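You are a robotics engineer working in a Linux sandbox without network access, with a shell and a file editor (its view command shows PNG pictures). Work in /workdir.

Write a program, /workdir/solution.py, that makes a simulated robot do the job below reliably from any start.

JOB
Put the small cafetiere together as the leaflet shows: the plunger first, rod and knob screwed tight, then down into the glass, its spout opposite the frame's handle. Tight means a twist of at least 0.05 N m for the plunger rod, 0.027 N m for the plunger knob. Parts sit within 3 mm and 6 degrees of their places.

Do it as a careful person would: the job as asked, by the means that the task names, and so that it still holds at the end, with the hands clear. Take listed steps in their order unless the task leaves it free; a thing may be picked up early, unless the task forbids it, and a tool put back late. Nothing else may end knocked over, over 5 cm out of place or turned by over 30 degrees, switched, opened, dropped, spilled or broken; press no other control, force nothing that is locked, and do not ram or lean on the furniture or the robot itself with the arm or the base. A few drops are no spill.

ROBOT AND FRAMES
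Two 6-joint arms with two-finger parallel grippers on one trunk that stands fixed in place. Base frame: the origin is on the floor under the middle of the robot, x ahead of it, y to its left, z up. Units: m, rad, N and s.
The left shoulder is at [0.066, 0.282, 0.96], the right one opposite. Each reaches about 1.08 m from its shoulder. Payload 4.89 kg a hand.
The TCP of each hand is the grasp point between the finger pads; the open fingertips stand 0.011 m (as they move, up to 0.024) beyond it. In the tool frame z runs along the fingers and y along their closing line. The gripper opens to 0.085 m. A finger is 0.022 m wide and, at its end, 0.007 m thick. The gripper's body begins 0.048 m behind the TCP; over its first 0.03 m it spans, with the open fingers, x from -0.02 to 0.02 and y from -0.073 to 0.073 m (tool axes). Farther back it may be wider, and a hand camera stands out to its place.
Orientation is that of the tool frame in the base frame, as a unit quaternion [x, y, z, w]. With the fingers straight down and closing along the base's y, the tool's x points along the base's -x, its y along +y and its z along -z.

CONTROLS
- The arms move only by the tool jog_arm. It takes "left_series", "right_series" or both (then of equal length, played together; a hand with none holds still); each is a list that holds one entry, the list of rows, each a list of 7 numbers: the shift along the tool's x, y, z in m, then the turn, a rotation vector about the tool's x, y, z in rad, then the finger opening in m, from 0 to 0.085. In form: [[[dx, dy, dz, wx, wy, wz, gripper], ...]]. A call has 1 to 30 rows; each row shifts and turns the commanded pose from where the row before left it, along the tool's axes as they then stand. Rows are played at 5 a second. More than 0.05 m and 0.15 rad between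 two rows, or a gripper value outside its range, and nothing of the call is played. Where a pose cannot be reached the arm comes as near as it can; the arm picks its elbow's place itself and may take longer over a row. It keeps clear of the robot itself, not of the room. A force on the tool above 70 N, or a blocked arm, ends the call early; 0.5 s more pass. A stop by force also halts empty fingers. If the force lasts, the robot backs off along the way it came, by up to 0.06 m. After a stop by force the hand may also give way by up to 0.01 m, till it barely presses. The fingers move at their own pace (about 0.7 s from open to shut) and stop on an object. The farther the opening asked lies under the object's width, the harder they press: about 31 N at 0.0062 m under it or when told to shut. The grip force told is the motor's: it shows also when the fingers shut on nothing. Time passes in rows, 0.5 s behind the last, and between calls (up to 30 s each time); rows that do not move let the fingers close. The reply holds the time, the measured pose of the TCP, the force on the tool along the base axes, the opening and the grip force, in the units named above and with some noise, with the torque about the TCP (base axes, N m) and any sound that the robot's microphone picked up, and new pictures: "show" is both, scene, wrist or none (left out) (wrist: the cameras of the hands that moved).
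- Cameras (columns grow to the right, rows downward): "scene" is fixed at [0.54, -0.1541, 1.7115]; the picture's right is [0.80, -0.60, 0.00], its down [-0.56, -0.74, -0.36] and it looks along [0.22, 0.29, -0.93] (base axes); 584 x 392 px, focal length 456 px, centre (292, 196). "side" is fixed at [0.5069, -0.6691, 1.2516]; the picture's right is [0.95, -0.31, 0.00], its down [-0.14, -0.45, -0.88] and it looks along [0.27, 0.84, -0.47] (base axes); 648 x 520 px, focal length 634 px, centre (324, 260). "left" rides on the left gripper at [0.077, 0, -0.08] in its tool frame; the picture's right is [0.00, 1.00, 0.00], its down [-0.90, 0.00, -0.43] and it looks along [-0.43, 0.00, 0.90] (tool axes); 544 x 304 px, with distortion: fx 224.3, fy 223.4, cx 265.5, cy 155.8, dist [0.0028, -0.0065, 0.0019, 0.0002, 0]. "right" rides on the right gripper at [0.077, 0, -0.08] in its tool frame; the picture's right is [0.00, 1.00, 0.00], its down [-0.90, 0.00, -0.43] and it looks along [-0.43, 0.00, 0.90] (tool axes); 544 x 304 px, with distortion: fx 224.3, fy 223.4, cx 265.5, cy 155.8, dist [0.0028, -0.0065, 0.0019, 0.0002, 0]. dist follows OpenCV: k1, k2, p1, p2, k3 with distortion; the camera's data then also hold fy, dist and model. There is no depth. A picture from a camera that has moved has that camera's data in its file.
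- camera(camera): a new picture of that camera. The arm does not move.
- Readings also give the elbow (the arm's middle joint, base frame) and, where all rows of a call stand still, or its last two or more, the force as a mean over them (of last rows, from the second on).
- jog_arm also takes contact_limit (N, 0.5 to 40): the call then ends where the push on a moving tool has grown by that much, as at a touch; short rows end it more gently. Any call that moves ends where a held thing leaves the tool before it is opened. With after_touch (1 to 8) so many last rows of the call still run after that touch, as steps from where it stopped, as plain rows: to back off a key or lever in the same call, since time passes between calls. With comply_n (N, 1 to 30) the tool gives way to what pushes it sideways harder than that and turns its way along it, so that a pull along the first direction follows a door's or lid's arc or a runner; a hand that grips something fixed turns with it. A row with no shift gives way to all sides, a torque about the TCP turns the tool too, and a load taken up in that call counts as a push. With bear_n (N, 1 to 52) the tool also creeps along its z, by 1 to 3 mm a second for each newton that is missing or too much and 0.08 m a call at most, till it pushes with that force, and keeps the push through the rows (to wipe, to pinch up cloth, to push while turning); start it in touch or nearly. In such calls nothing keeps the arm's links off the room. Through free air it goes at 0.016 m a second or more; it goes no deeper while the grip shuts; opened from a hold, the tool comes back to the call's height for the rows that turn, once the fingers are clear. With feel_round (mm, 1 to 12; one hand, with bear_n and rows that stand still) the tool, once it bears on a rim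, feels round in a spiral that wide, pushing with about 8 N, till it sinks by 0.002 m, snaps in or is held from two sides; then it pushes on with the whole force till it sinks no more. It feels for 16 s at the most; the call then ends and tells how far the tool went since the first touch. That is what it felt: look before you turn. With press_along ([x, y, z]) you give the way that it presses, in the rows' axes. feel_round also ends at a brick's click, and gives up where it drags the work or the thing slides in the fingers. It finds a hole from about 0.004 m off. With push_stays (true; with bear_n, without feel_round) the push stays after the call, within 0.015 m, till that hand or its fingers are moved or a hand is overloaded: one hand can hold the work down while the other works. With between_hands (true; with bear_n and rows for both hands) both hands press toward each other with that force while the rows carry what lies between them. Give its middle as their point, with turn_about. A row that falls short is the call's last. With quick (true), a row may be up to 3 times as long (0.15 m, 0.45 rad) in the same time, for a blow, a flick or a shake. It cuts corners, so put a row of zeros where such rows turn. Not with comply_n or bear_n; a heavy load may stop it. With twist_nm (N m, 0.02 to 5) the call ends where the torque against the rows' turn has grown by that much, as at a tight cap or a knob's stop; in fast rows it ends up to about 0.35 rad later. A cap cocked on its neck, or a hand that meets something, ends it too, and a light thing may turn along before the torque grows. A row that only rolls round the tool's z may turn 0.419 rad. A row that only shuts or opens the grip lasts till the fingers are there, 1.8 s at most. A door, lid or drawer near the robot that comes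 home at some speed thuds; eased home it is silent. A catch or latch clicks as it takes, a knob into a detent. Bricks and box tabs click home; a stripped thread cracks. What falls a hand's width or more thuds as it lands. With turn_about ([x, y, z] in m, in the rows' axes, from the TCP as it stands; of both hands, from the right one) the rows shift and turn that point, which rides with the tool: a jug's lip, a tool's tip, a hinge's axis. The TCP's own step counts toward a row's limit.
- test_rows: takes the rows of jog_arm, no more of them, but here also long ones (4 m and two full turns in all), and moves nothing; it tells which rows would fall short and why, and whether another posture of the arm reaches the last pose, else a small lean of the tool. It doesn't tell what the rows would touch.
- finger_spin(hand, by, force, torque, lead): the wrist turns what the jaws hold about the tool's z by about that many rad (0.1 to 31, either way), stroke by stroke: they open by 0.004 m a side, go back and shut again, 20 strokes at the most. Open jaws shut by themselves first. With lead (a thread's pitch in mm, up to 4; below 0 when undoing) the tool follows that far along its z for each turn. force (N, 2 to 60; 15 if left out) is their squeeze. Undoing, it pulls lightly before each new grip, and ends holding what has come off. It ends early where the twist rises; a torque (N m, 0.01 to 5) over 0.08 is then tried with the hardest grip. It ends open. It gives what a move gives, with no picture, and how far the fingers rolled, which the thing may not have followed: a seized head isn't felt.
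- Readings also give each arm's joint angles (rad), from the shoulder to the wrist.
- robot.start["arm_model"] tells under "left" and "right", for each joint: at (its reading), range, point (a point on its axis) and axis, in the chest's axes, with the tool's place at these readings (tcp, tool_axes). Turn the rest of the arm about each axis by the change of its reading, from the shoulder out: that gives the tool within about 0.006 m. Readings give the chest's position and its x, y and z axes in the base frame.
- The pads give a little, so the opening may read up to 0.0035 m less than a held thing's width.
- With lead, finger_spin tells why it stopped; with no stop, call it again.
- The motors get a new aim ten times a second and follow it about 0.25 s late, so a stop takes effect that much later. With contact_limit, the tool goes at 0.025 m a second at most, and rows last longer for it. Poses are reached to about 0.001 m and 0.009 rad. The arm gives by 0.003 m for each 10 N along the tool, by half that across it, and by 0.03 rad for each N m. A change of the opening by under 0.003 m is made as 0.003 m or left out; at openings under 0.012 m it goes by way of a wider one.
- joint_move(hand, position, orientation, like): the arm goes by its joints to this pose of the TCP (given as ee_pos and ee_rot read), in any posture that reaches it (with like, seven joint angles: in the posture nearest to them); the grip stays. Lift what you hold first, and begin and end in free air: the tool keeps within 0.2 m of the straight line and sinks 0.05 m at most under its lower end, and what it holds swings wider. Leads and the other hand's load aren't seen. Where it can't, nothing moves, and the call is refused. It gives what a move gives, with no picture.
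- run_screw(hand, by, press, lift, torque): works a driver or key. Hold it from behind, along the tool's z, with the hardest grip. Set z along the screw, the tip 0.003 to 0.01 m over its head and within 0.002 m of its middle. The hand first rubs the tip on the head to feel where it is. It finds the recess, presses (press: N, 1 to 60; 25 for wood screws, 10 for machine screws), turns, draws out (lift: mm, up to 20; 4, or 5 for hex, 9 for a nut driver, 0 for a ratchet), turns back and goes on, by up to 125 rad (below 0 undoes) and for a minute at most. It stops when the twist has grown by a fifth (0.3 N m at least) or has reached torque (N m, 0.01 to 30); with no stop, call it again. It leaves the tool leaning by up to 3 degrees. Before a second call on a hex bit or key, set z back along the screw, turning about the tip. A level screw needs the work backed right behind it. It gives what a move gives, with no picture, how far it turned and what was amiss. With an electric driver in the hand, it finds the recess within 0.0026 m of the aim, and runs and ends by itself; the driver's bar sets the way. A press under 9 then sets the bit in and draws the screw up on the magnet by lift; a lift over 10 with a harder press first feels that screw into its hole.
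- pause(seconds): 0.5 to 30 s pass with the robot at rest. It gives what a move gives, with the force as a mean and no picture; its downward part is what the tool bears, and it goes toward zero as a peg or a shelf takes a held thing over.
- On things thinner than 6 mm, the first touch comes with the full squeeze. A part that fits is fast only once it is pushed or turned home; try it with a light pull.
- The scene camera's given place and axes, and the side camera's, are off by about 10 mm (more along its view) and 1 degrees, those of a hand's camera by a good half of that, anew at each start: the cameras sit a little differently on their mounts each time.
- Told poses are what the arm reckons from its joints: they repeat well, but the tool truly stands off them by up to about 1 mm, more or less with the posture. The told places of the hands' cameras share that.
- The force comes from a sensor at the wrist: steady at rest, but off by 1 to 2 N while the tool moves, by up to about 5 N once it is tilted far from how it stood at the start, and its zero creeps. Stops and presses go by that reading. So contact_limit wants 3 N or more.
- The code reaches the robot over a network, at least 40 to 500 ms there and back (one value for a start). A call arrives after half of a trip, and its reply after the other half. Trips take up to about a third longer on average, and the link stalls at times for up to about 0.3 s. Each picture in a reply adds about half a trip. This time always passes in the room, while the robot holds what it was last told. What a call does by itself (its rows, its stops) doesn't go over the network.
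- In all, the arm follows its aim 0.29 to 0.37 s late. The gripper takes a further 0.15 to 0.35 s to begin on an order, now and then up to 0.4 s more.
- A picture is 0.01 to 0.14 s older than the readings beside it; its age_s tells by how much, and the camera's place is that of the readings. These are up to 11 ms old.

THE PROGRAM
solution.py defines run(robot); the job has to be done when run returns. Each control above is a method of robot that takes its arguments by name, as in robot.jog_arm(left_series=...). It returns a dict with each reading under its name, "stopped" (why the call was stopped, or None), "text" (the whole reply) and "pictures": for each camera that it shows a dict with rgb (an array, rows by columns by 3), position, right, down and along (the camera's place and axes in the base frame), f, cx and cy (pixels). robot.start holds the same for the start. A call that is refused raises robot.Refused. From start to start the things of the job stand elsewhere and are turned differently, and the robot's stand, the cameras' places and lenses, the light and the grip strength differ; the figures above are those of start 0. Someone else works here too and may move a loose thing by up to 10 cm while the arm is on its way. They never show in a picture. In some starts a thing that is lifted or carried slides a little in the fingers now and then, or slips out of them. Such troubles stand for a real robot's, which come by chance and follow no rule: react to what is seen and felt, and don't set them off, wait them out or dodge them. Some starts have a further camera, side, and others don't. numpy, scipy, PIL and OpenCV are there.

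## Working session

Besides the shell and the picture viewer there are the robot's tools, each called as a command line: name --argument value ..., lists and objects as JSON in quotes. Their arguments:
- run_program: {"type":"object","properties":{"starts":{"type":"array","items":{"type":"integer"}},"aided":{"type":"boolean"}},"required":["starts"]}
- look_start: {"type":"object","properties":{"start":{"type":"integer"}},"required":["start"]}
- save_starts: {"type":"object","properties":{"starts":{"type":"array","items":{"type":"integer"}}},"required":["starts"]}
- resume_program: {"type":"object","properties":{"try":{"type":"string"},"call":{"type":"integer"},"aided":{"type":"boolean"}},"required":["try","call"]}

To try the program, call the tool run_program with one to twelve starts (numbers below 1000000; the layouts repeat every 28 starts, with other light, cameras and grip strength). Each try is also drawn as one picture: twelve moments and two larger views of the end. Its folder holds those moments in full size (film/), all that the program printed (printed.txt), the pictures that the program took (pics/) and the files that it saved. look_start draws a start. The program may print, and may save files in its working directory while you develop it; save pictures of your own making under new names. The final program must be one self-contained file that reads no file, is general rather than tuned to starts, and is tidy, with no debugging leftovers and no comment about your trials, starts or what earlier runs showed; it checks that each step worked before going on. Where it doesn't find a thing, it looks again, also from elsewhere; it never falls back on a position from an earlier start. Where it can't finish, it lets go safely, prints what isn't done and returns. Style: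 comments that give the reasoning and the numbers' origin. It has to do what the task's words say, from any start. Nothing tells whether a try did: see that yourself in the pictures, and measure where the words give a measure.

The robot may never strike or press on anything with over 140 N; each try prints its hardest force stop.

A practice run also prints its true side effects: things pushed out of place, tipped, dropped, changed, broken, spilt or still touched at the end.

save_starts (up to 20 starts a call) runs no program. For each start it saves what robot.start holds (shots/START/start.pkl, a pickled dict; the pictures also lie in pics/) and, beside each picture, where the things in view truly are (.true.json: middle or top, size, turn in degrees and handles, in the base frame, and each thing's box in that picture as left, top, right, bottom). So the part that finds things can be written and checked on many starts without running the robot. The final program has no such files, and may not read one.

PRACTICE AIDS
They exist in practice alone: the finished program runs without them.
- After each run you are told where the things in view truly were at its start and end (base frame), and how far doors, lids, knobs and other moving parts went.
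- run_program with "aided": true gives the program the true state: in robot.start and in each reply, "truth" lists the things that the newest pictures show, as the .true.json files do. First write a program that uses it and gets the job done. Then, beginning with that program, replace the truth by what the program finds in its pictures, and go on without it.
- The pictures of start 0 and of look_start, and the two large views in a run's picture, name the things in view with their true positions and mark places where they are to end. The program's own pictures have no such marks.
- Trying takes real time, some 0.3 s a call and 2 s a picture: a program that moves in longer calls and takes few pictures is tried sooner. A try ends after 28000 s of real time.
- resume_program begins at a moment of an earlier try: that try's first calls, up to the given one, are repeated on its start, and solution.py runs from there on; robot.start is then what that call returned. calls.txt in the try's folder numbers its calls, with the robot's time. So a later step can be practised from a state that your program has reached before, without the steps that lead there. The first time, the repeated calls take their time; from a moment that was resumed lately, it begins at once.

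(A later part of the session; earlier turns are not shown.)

```bash
cd /workdir; wc -l src/*.py dev/log.py
```

```text
  230 src/a_geometry.py
  177 src/b_vision.py
  228 src/c_scene.py
  230 src/d_arm.py
  154 src/e_plan.py
  466 src/f_job.py
   61 dev/log.py
 1546 total
```

```bash
cd /workdir; cat src/f_job.py
```

```text
# ---------------------------------------------------------------- the job

# Survey stops: the left hand, the right hand, the opening. The pads hide another part of the picture at each.
SURVEY = [((0.70, 0.35), (0.70, -0.02), 0.085), ((0.70, 0.15), (0.70, -0.25), 0.06),
          ((0.85, 0.15), (0.85, -0.25), 0.02), ((0.85, 0.35), (0.81, -0.02), 0.04)]
# Offsets (mm) to try when a part lands on its post instead of over it; the holes have about 1 mm of play.
PECKS = [(0, 0)] + [(r * np.cos(a), r * np.sin(a)) for r, n in ((1.1, 6), (2.2, 10)) for a in 2 * np.pi * np.arange(n) / n]
FOUND = 0.28                   # a part's outline gets a support of 0.35 and more, bare bench and clutter under 0.25
THREAD = 46.0                  # both threads are 5 mm long at a pitch of 0.8 mm: 39 rad, and up to a turn to catch
TIGHT = 0.06                   # N m: over both the rod's 0.05 and the knob's 0.027


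class Job:
    def __init__(self, robot):
        self.robot = robot
        self.arms = [Arm(robot, "left"), Arm(robot, "right")]
        self.bench = self.planner = None
        self.fitted = []                   # the parts on the cross plate, in their order
        self.unsure = None                 # a part that was let go there, but has not been seen in its place
        self.turned = {ROD: 0.0, KNOB: 0.0}
        self.plunged = self.framed = False
        self.fresh = False                 # whether the present step began with a survey

    @property
    def things(self):
        return self.bench.things

    def shape(self, name):
        """A part's shape with all that has been put on it or into it."""
        if name == CROSS:
            return functools.reduce(lambda stack, part: stack.carrying(SHAPES[part], SEATS[part]), self.fitted, SHAPES[CROSS])
        return FILLED if name == GLASS and self.plunged else SHAPES[name]

    # ------------------------------------------------------------ looking

    def tour(self, nudge):
        """Pictures of the whole bench from both hands, which go round it side by side."""
        views = [[], []]
        for *spots, gap in SURVEY:
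            goals = [Pose([x + nudge, y - nudge, 1.0], DOWN) for x, y in spots]
            lines = [arm.line(arm.told, goal) for arm, goal in zip(self.arms, goals)]
            count = max(5, *map(len, lines)) + 2
            for first in range(0, count, 30):
                series = {}
                for arm, line in zip(self.arms, lines):
                    arm.gap = gap
                    series[arm.name + "_series"] = [arm.rows((line + line[-1:] * count)[first:min(first + 30, count)])]
                reply = self.robot.jog_arm(**series, show="wrist")
            for arm, own in zip(self.arms, views):
                own.append(arm.view(reply))
                arm.told = arm.pose if reply["stopped"] else arm.told
        return views

    def find(self, survey):
        """All that stands on the bench by itself, and the names of the parts that were not found."""
        # The plainest parts are looked for first, which leaves fewer places for the faint ones.
        names = [n for n in (FINE, COARSE, FRAME, KNOB, STRAINER, CROSS, SPIRAL, ROD, DOME, GLASS)
                 if n not in self.fitted and not (n == CROSS and self.plunged or n == FRAME and self.framed)]
        found = {}
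        for name in sorted(names, key=lambda n: self.shape(n) is SHAPES[n]):
            near = None if self.shape(name) is SHAPES[name] else self.things[name].foot
            if thing := self.bench.find(name, self.shape(name), survey, found.values(), near, FRAME_FLOOR * self.framed):
                found[name] = thing
        return found, [name for name in names if name not in found]

    def survey(self):
        """Find every part that is still loose; look again from other places while one is missing."""
        for arm in self.arms if self.bench else ():
            self.park(arm)
        for nudge in (0, -0.04, -0.08):
            left, right = self.tour(nudge)
            if not self.bench:
                calibrate(left), calibrate(right)
            survey = Survey(left + right)
            if not self.bench:
                self.bench = Bench(survey)
                self.planner = Planner(self.arms, self.bench)
            found, missing = self.find(survey)
            if self.unsure in missing:         # then it may be on the cross plate after all
                self.fitted.append(self.unsure)
                found, missing = self.find(survey)
                if missing or not self.sits(self.unsure, found[CROSS], survey.views):
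                    missing.append(self.fitted.pop())
            self.note('survey', missing, *[f'{n[:9]}{n[10:11]}{self.err(t)}{t.support:.2f}' for n, t in found.items()])  #DEV
            if not missing:
                if self.framed:
                    found[FRAME] = self.things[FRAME].moved(level(found[GLASS].foot, TABLE))
                for name in (GLASS, FRAME):
                    if self.things and (self.framed or apart(found[name].foot, self.things[name].foot) < 0.01):
                        found[name].bearing = self.things[name].bearing
                self.bench.things, self.unsure, self.fresh = found, None, True
                self.orient(GLASS, survey.views), self.orient(FRAME, survey.views)
                if self.bench.strange is None:
                    self.bench.mark_strange()
                return
        raise Trouble("cannot find the " + ", the ".join(missing))

    def orient(self, name, views):
        """Take the bearing of spout or handle from these views, if they show it clearly."""
        thing = self.things[name]
        covered = self.plunged if name == GLASS else self.framed
        bearing, clear = mark(thing, views, self.things[GLASS].foot[2] + 0.133 if covered else None)
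        self.note('   bearing', name, round(np.degrees(bearing), 1), round(clear, 2), 'was', thing.bearing and round(np.degrees(thing.bearing) % 360, 1), 'true', (self.robot.truth.get(name, {}).get('yaw', np.nan) + 180 * (name == GLASS)) % 360)  #DEV
        if thing.bearing is None or clear > (0.2 if name == GLASS else 0.45):
            thing.bearing = bearing

    def look(self, arm, name, spread):
        """Measure a part anew from where the hand is. Returns the view."""
        view = arm.view()
        if arm.hold:
            self.check_hold(arm)
        before = self.things[name]
        thing = fit(search(before, [view], spread), [view])
        self.note('look', name, 'moved', ((thing.foot - before.foot) * 1e3).round(1), 'sup', round(thing.support, 2), 'share', round(view.outline(thing)[3], 2), 'err', self.err(thing))  #DEV
        if thing.support < FOUND:
            raise Trouble(f"the {name} is not where it was")
        # A flat line of sight tells little about the distance, so then only a clear change counts.
        steep = unit(view.eye - level(thing.foot, thing.top))[2] > 0.6
        if steep or apart(thing.foot, before.foot) > 0.005 or name not in (GLASS, FRAME):
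            self.things[name] = thing
        if steep and name in (GLASS, FRAME):
            self.orient(name, [view])
        return view

    def look_round(self, view, name):
        """Someone may have moved one of the part's neighbours, perhaps into the hand's way."""
        for other in self.things.values():
            held = any(arm.hold and arm.hold.thing.name == other.name for arm in self.arms)
            if not held and 0.02 < apart(other.foot, self.things[name].foot) < 0.25 and view.outline(other)[3] > 0.7:
                support = fit(search(other, [view], 0.006), [view]).support
                self.note('      neighbour', other.name, round(view.outline(other)[3], 2), round(support, 2))  #DEV
                if support < 0.6 * FOUND:
                    raise Trouble(f"the {other.name} is not where it was")

    def sits(self, name, stack, views):
        """Does this part show in its place on the cross plate?"""
        part = fit(search(Thing(name, stack.foot + SEATS[name] * UP), views, 0.003), views)
        self.note('   sits', name, round(part.support, 2))  #DEV
        return part.support > FOUND

    def check_hold(self, arm):
        """Is the part still in the fingers?"""
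        if arm.opening < arm.hold.width - 0.002:
            name, arm.hold = arm.hold.thing.name, None
            raise Trouble(f"the {name} slipped out of the fingers")
        self.inhand(arm)  #DEV

    # ------------------------------------------------------------ moving

    def park(self, arm):
        """Out of the other hand's way, and away from the bench."""
        rest = Pose([0.43, 0.33 if arm.side > 0 else -0.46, 1.08], DOWN)       # a wall stands on the left
        if np.linalg.norm(arm.told.tcp - rest.tcp) > 0.02:
            arm.go(*self.planner.route(arm, rest))

    def hover(self, arm, name, pose):
        """Go aloft of this pose, over all the parts, and look at the one named."""
        self.park(next(other for other in self.arms if other is not arm))
        arm.go(*self.planner.route(arm, self.planner.viewpoint(arm, self.planner.aloft(pose, arm.hold), self.things[name])))
        return self.look(arm, name, 0.02)

    def visit(self, arm, name, pose_at):
        """Bring the hand close over a part, looking at it first from aloft, then from near.
        pose_at gives the hand's working pose for the part as it was last seen."""
        view = self.hover(arm, name, pose_at(self.things[name]))
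        if not self.fresh:
            self.look_round(view, name)
        thing = self.things[name]
        near = self.planner.viewpoint(arm, self.planner.above(pose_at(thing), thing.top + 0.02, arm.hold), thing)
        arm.go(Pose(level(near.tcp, max(near.tcp[2], arm.told.tcp[2])), near.tool), near)
        self.look(arm, name, 0.003)
        return self.things[name]

    def look_down(self, arm, name):
        """Look at the glass or the frame with the hand upright: from above, their bearings show best."""
        foot = self.things[name].foot
        back = max(apart(foot, arm.base) - 0.82, 0) * unit(level(arm.base - foot, 0))
        return self.hover(arm, name, arm.upright(foot + back, 0))

    def grasp(self, arm, hold, heading, grip):
        """Look at the part, go down round it and shut the fingers. Returns the force sensor's zero there."""
        name, arm.gap = hold.thing.name, grip.wide
        thing = hold.thing = self.visit(arm, name, lambda t: hold.pose(t.foot, heading, t.axis))
        pose = hold.pose(thing.foot, heading, thing.axis)
        arm.go(Pose(level(pose.tcp, arm.told.tcp[2]), pose.tool), speed=0.03)
        arm.settle(pose)
        zero = arm.force[2]
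        arm.go(grip.shut)
        hold.width, hold.origin, hold.wide = arm.opening, arm.told, grip.wide
        if abs(hold.width - grip.width) > 0.0035:
            arm.go(grip.wide)
            raise Trouble(f"the fingers shut to {hold.width:.4f} m at the {name}, which is {grip.width:.4f} m wide")
        return zero

    def take(self, name, grip, target, onto=None, swing=0.0):
        """Pick a part up so that it can be brought to the target. Returns the arm and its headings here and there."""
        arm, hold, here, there = self.planner.transfer(self.things[name], grip, target, onto, swing)
        self.note('take', name, arm.name, 'pitch', round(np.arcsin(-hold.axis[0]), 2), np.degrees([here, there]).round())  #DEV
        self.grasp(arm, hold, here, grip)
        arm.hold = hold
        arm.view(); self.note('held err', self.err(hold.part(arm.pose))); self.inhand(arm)  #DEV
        arm.go(arm.told.shifted(0.02 * UP), speed=0.01)
        if abs(hold.thing.foot[2] - PEGS) < 0.002:
            self.bench.pegs.append((*hold.thing.foot[:2], 0.006, PEGS + 0.015))
        return arm, here, there

    def release(self, arm):
        """Open the fingers where they are; gives the part as it was left."""
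        part, wide, arm.hold = arm.hold.part(arm.pose), arm.hold.wide, None
        arm.go(arm.ease(), wide)
        return part

    def let_go(self):
        """Put down what a hand still holds, where it was picked up, and open fingers that grip."""
        for arm in self.arms:
            if arm.hold and arm.opening > arm.hold.width - 0.002:
                arm.go(*self.planner.route(arm, arm.hold.origin.shifted(0.025 * UP)))
                arm.lower(0.025, speed=0.003)
                self.release(arm)
            arm.hold = None
            if arm.gap < arm.opening - 0.002:
                arm.go(arm.ease(), min(arm.opening + 0.012, 0.085))

    def offer(self, arm, heading, onto, mouth=0.0):
        """Bring the held part over another one; its hole begins mouth above its foot.
        Returns where its foot is when the two first meet."""
        def meeting(base):
            return level(base.foot, base.top - mouth)

        base = self.visit(arm, onto, lambda t: arm.hold.pose(meeting(t), heading))
        pose = arm.hold.pose(meeting(base), heading)
        arm.go(Pose(level(pose.tcp, arm.told.tcp[2]), pose.tool), speed=0.03)
        return meeting(base)

    def peck(self, arm, heading, meeting, depth, spacing=0.001):
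        """Feel the held part down by depth past the meeting point, trying round it while it lands on top.
        If it has slid in the fingers, a spot that is clearly deeper than another counts as well.
        Returns the meeting point at which it went on."""
        sunk, clear = {}, 0.006
        for offset in [*PECKS, None]:
            if sunk and max(sunk.values()) > min(sunk.values()) + 0.6 * depth or offset is None:
                offset = max(sunk, key=sunk.get)
            aim = meeting + spacing * np.array([*offset, 0])
            if sunk:
                clear = 0.003 - min(0, *sunk.values())
                arm.go(arm.told.shifted(UP * (aim[2] + clear - arm.height(arm.told))), speed=0.02)
            arm.settle(arm.hold.pose(aim + UP * clear, heading))
            touched = arm.lower(arm.height(arm.pose) - aim[2] + depth + 0.002 * (depth < 0.005))
            sunk[offset] = aim[2] - arm.height(arm.pose)
            self.note('peck', np.round(offset, 1), 'sunk', round(sunk[offset] * 1e3, 1), touched, 'err', self.err(arm.hold.part(arm.pose)))  #DEV
            if arm.opening < arm.hold.width - 0.002:
                self.check_hold(arm)
            if sunk[offset] > min(depth - 0.0017, min(sunk.values()) + 0.6 * depth):
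                return aim
        raise Trouble(f"the {arm.hold.thing.name} does not go on")

    def sink(self, arm, floor):
        """Lower the held part, which its post or shell guides, to this height. Returns how far it stays over it."""
        for limit in (5, 9):               # it may rub a little on its way
            if arm.height(arm.pose) > floor + 0.008:
                arm.lower(arm.height(arm.pose) - floor - 0.007, speed=0.005, limit=limit)
        arm.lower(arm.height(arm.pose) - floor + 0.002)
        self.note('sank to', round((arm.height(arm.pose) - floor) * 1e3, 1), 'err', self.err(arm.hold.part(arm.pose)))  #DEV
        return arm.height(arm.pose) - floor

    def draw_back(self, arm, name):
        """Draw the open hand up and see that the part stands as it should. Returns the view."""
        thing = self.things[name]
        over = self.planner.above(arm.told, thing.top + 0.03)
        arm.go(over, self.planner.viewpoint(arm, over, thing), speed=0.03)
        return self.look(arm, name, 0.006)

    def leave_on(self, arm):
        """Let the held part go on the cross plate, and see that it sits in its place."""
        name = self.unsure = self.release(arm).name
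        del self.things[name]
        self.things[CROSS].shape = self.shape(CROSS).carrying(SHAPES[name], SEATS[name])
        view = self.draw_back(arm, CROSS)
        if not self.sits(name, self.things[CROSS], [view]):
            raise Trouble(f"the {name} is not in its place")
        self.fitted.append(name)
        self.unsure = None

    # ------------------------------------------------------------ the steps

    def place_cross(self):
        """The plunger is built on the cross plate, so that must lie where the hands can work."""
        spot = self.planner.free_spot(self.things[CROSS])
        self.note('spot', spot)  #DEV
        if apart(spot, self.things[CROSS].foot) < 0.02 and self.things[CROSS].foot[2] < TABLE + 0.001:
            return
        arm, _, heading = self.take(CROSS, GRIPS[CROSS], Thing(CROSS, spot))
        arm.go(*self.planner.route(arm, arm.hold.pose(spot + 0.008 * UP, heading)))
        arm.lower(0.009)
        self.release(arm)
        self.things[CROSS] = Thing(CROSS, spot)
        self.draw_back(arm, CROSS)

    def slide_on(self, name):
        """Put a disc on the stud, or a lid on the rod."""
        stack, grip = self.things[CROSS], GRIPS[name]
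        seat = stack.foot[2] + SEATS[name]
        arm, _, heading = self.take(name, grip, Thing(name, level(stack.foot, seat + 0.005)), CROSS)
        meeting = self.offer(arm, heading, CROSS, 0.010 if name == DOME else 0)      # the dome is hollow
        if grip is DISC:
            # The fingertips stand 4 mm under a disc, so it is let go 5 mm over its seat.
            self.peck(arm, heading, meeting, meeting[2] - seat - 0.005)
        else:
            meeting = self.peck(arm, heading, meeting, 0.006)
            self.peck(arm, heading, meeting - 0.012 * UP, 0.008, spacing=0.0005)     # the shoulder under the thread
            # Where the rod would meet the palm, the lid is let go with 55 mm of it through the hub.
            self.sink(arm, seat + 0.003 if arm.hold.axis[0] < -0.5 else stack.top - 0.053 - SHAPES[name].height)
        self.leave_on(arm)

    def start_thread(self, name):
        """Set the rod on the stud or the knob on the rod, and give it a first turn so that it stands."""
        stack, grip = self.things[CROSS], GRIPS[name]
        arm, _, heading = self.take(name, grip, Thing(name, level(stack.foot, stack.top - 0.004)), CROSS, swing=1.0)
        meeting = self.offer(arm, heading, CROSS)
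        zero = arm.force[2]
        self.peck(arm, heading, meeting, 0.0042)               # the thread begins 4.2 mm inside either part
        arm.press(6, zero)
        arm.swing(arm.hold.part(arm.told).foot, 1.0, 0.1)
        self.turned[name] = 1.0
        self.leave_on(arm)

    def run_down(self, name):
        """Spin the rod or the knob down its thread, stroke by stroke. A light push keeps the plate from turning
        along; once the part has seated, the plate slips on the bench, so turns to spare do no harm.
        Returns the arm, which still grips, and the force sensor's zero."""
        stack, grip = self.things[CROSS], GRIPS[name]
        upright = Grip(1000 * (SEATS[name] + grip.low) + 5, 1000 * grip.width, 1000 * grip.wide, (0,))
        hold = upright.hold(stack, 0)
        arm = min(self.arms, key=lambda a: apart(a.base, stack.foot) + 0.1 * (apart(a.told.tcp, stack.foot) > 0.2))
        if not arm.reaches(self.planner.aloft(hold.pose(stack.foot, 0))):
            arm = min(self.arms, key=lambda a: apart(a.base, stack.foot))
        zero = self.grasp(arm, hold, arm.posture(hold.pose(stack.foot, 0))[1] + 1.0, upright)
        goal = max(THREAD, self.turned[name] + 9)
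        while self.turned[name] < goal:
            pushed, stroke = arm.told.shifted(-0.004 * UP), ROLL - arm.posture(arm.told)[2]
            if stopped := arm.play(arm.rolls(pushed, -stroke)):
                raise Trouble(f"the hand was stopped ({stopped})")
            self.turned[name] += stroke
            self.note('stroke', round(self.turned[name], 1), 'z', arm.pose.tcp[2], 'F', round(arm.force[2] - zero, 1), self.robot.truth.get(name, {}).get('centre'), self.robot.truth.get(name, {}).get('yaw'), self.robot.truth.get(CROSS, {}).get('yaw'))  #DEV
            back = 2 * ROLL if self.turned[name] < goal else ROLL
            arm.play([arm.ease(), grip.width + 0.008, *arm.rolls(arm.ease(), back)[1:], 0.0])
            if abs(arm.opening - hold.width) > 0.003:
                raise Trouble(f"the {name} is no longer between the fingers")
        return arm, zero

    def screw(self, name):
        """Run the rod or the knob down, then turn slowly until the wrist feels the twist, and a little on. The push
        holds the plate by about 0.008 N m for each N; beyond that it slips, so no thread can be stripped."""
        arm, zero = self.run_down(name)
        pivot, grip = arm.told.tcp, GRIPS[name]
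        if name == ROD:
            arm.go(grip.wide)
            self.draw_back(arm, CROSS)
            stack, grip = self.things[CROSS], SOCKET
            arm, hold, heading, _ = self.planner.transfer(stack, grip, stack, swing=1.3)
            zero = self.grasp(arm, hold, heading, grip)
            pivot = hold.part(arm.told).foot
        for force in (10.5, 12.5):
            arm.press(force, zero)
            if arm.swing(pivot, 0.5, 0.05, twist_nm=TIGHT):
                arm.press(force, zero)                         # a stop takes the push off
                arm.swing(pivot, 0.3, 0.06)
                self.note('tight', name, force, self.robot.truth.get(name, {}).get('yaw'), self.robot.truth.get(ROD, {}).get('yaw'), self.robot.truth.get(CROSS, {}).get('yaw'))  #DEV
                arm.go(arm.ease(), grip.wide)
                self.draw_back(arm, CROSS)
                return
        raise Trouble(f"the {name} turns without getting tight")

    def plunge(self):
        """Carry the plunger by its knob and lower it to the glass's floor; the lids stay behind on the rim."""
        arm, _, heading = self.take(CROSS, BY_KNOB, Thing(CROSS, self.things[GLASS].foot + GLASS_FLOOR * UP), GLASS)
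        self.peck(arm, heading, self.offer(arm, heading, GLASS), 0.012, spacing=0.0015)
        if self.sink(arm, self.things[GLASS].foot[2] + GLASS_FLOOR) > 0.012:
            raise Trouble("the plunger sticks in the glass")
        self.release(arm)
        del self.things[CROSS]
        self.plunged, self.things[GLASS].shape = True, FILLED
        self.draw_back(arm, GLASS)

    def frame_glass(self):
        """Set the glass into the frame. Where the arm cannot turn it far enough
        in one go, it takes a new grip there and turns it on."""
        def wanted():
            frame = self.things[FRAME]
            return Thing(GLASS, frame.foot + FRAME_FLOOR * UP, bearing=frame.bearing + np.pi)

        def miss():
            return wrap(wanted().bearing - self.things[GLASS].bearing)

        if not self.framed:
            self.look_down(self.planner.transfer(self.things[GLASS], GRIPS[GLASS], wanted())[0], FRAME)
        for _ in range(5):
            self.note('glass miss', round(np.degrees(miss()), 1), self.framed)  #DEV
            if self.framed and abs(miss()) < np.radians(3.5):
                return
            arm, here, there = self.take(GLASS, GRIPS[GLASS], wanted())
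            there += np.clip(wrap(here + miss() - there), -HEADINGS[1], HEADINGS[1])
            if self.framed:
                arm.go(arm.hold.pose(arm.hold.part(arm.told).foot, there), pivot=arm.hold.foot)
            else:
                self.peck(arm, there, self.offer(arm, there, FRAME), 0.012, spacing=0.0012)
            if self.sink(arm, TABLE + FRAME_FLOOR) > 0.012:
                raise Trouble("the glass sticks in the frame")
            glass = self.release(arm)
            self.things[GLASS] = Thing(GLASS, level(glass.foot, TABLE + FRAME_FLOOR), UP, glass.bearing + there - here, FILLED)
            self.framed = True
            view = self.look_down(arm, GLASS)
            self.things[FRAME].foot = level(self.things[GLASS].foot, TABLE)
            self.orient(FRAME, [view])
        raise Trouble("the spout does not come opposite the handle")

    def steps(self):
        """Each step: its text, its action, and a test of whether it has been done after all."""
        def put(name, action):
            return f"put the {name} on", lambda: action(name), lambda: name in self.fitted

        def screw(name):
            return f"screw the {name} tight", lambda: self.screw(name), lambda: False

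        return [("lay the cross plate out", self.place_cross, lambda: False),
                put(FINE, self.slide_on), put(COARSE, self.slide_on), put(SPIRAL, self.slide_on),
                put(ROD, self.start_thread), screw(ROD), put(STRAINER, self.slide_on), put(DOME, self.slide_on),
                put(KNOB, self.start_thread), screw(KNOB),
                ("lower the plunger into the glass", self.plunge, lambda: self.plunged),
                ("set the glass into the frame, spout opposite the handle", self.frame_glass, lambda: False)]

    def work(self):
        """Go through the steps. After any trouble put down, look at everything afresh and try
        that step again, up to five times. Returns the steps that are not done."""
        steps, failures = self.steps(), 0
        while steps and failures < 5:
            text, action, done = steps[0]
            try:
                if failures or not self.bench:
                    self.let_go()
                    self.survey()
                elif self.extra(text): self.survey()  #DEV
                self.note('STEP', text)  #DEV
                if not done():
                    action()
                steps, failures, self.fresh = steps[1:], 0, False
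            except (Trouble, self.robot.Refused) as trouble:
                print(f"Could not {text}: {trouble}.")
                self.note('TROUBLE', trouble)  #DEV
                failures += 1
        if not steps and self.extra('end'): self.survey()  #DEV
        return [text for text, _, _ in steps]


def run(robot):
    job = Job(robot)
    left = job.work()
    try:
        job.let_go()
        for arm in job.arms if job.bench and job.things else ():
            job.park(arm)
    except (Trouble, robot.Refused) as trouble:
        print(f"Could not draw the hands back: {trouble}.")
    print("Not done: " + "; ".join(left) + "." if left else "The cafetiere is together.")
```

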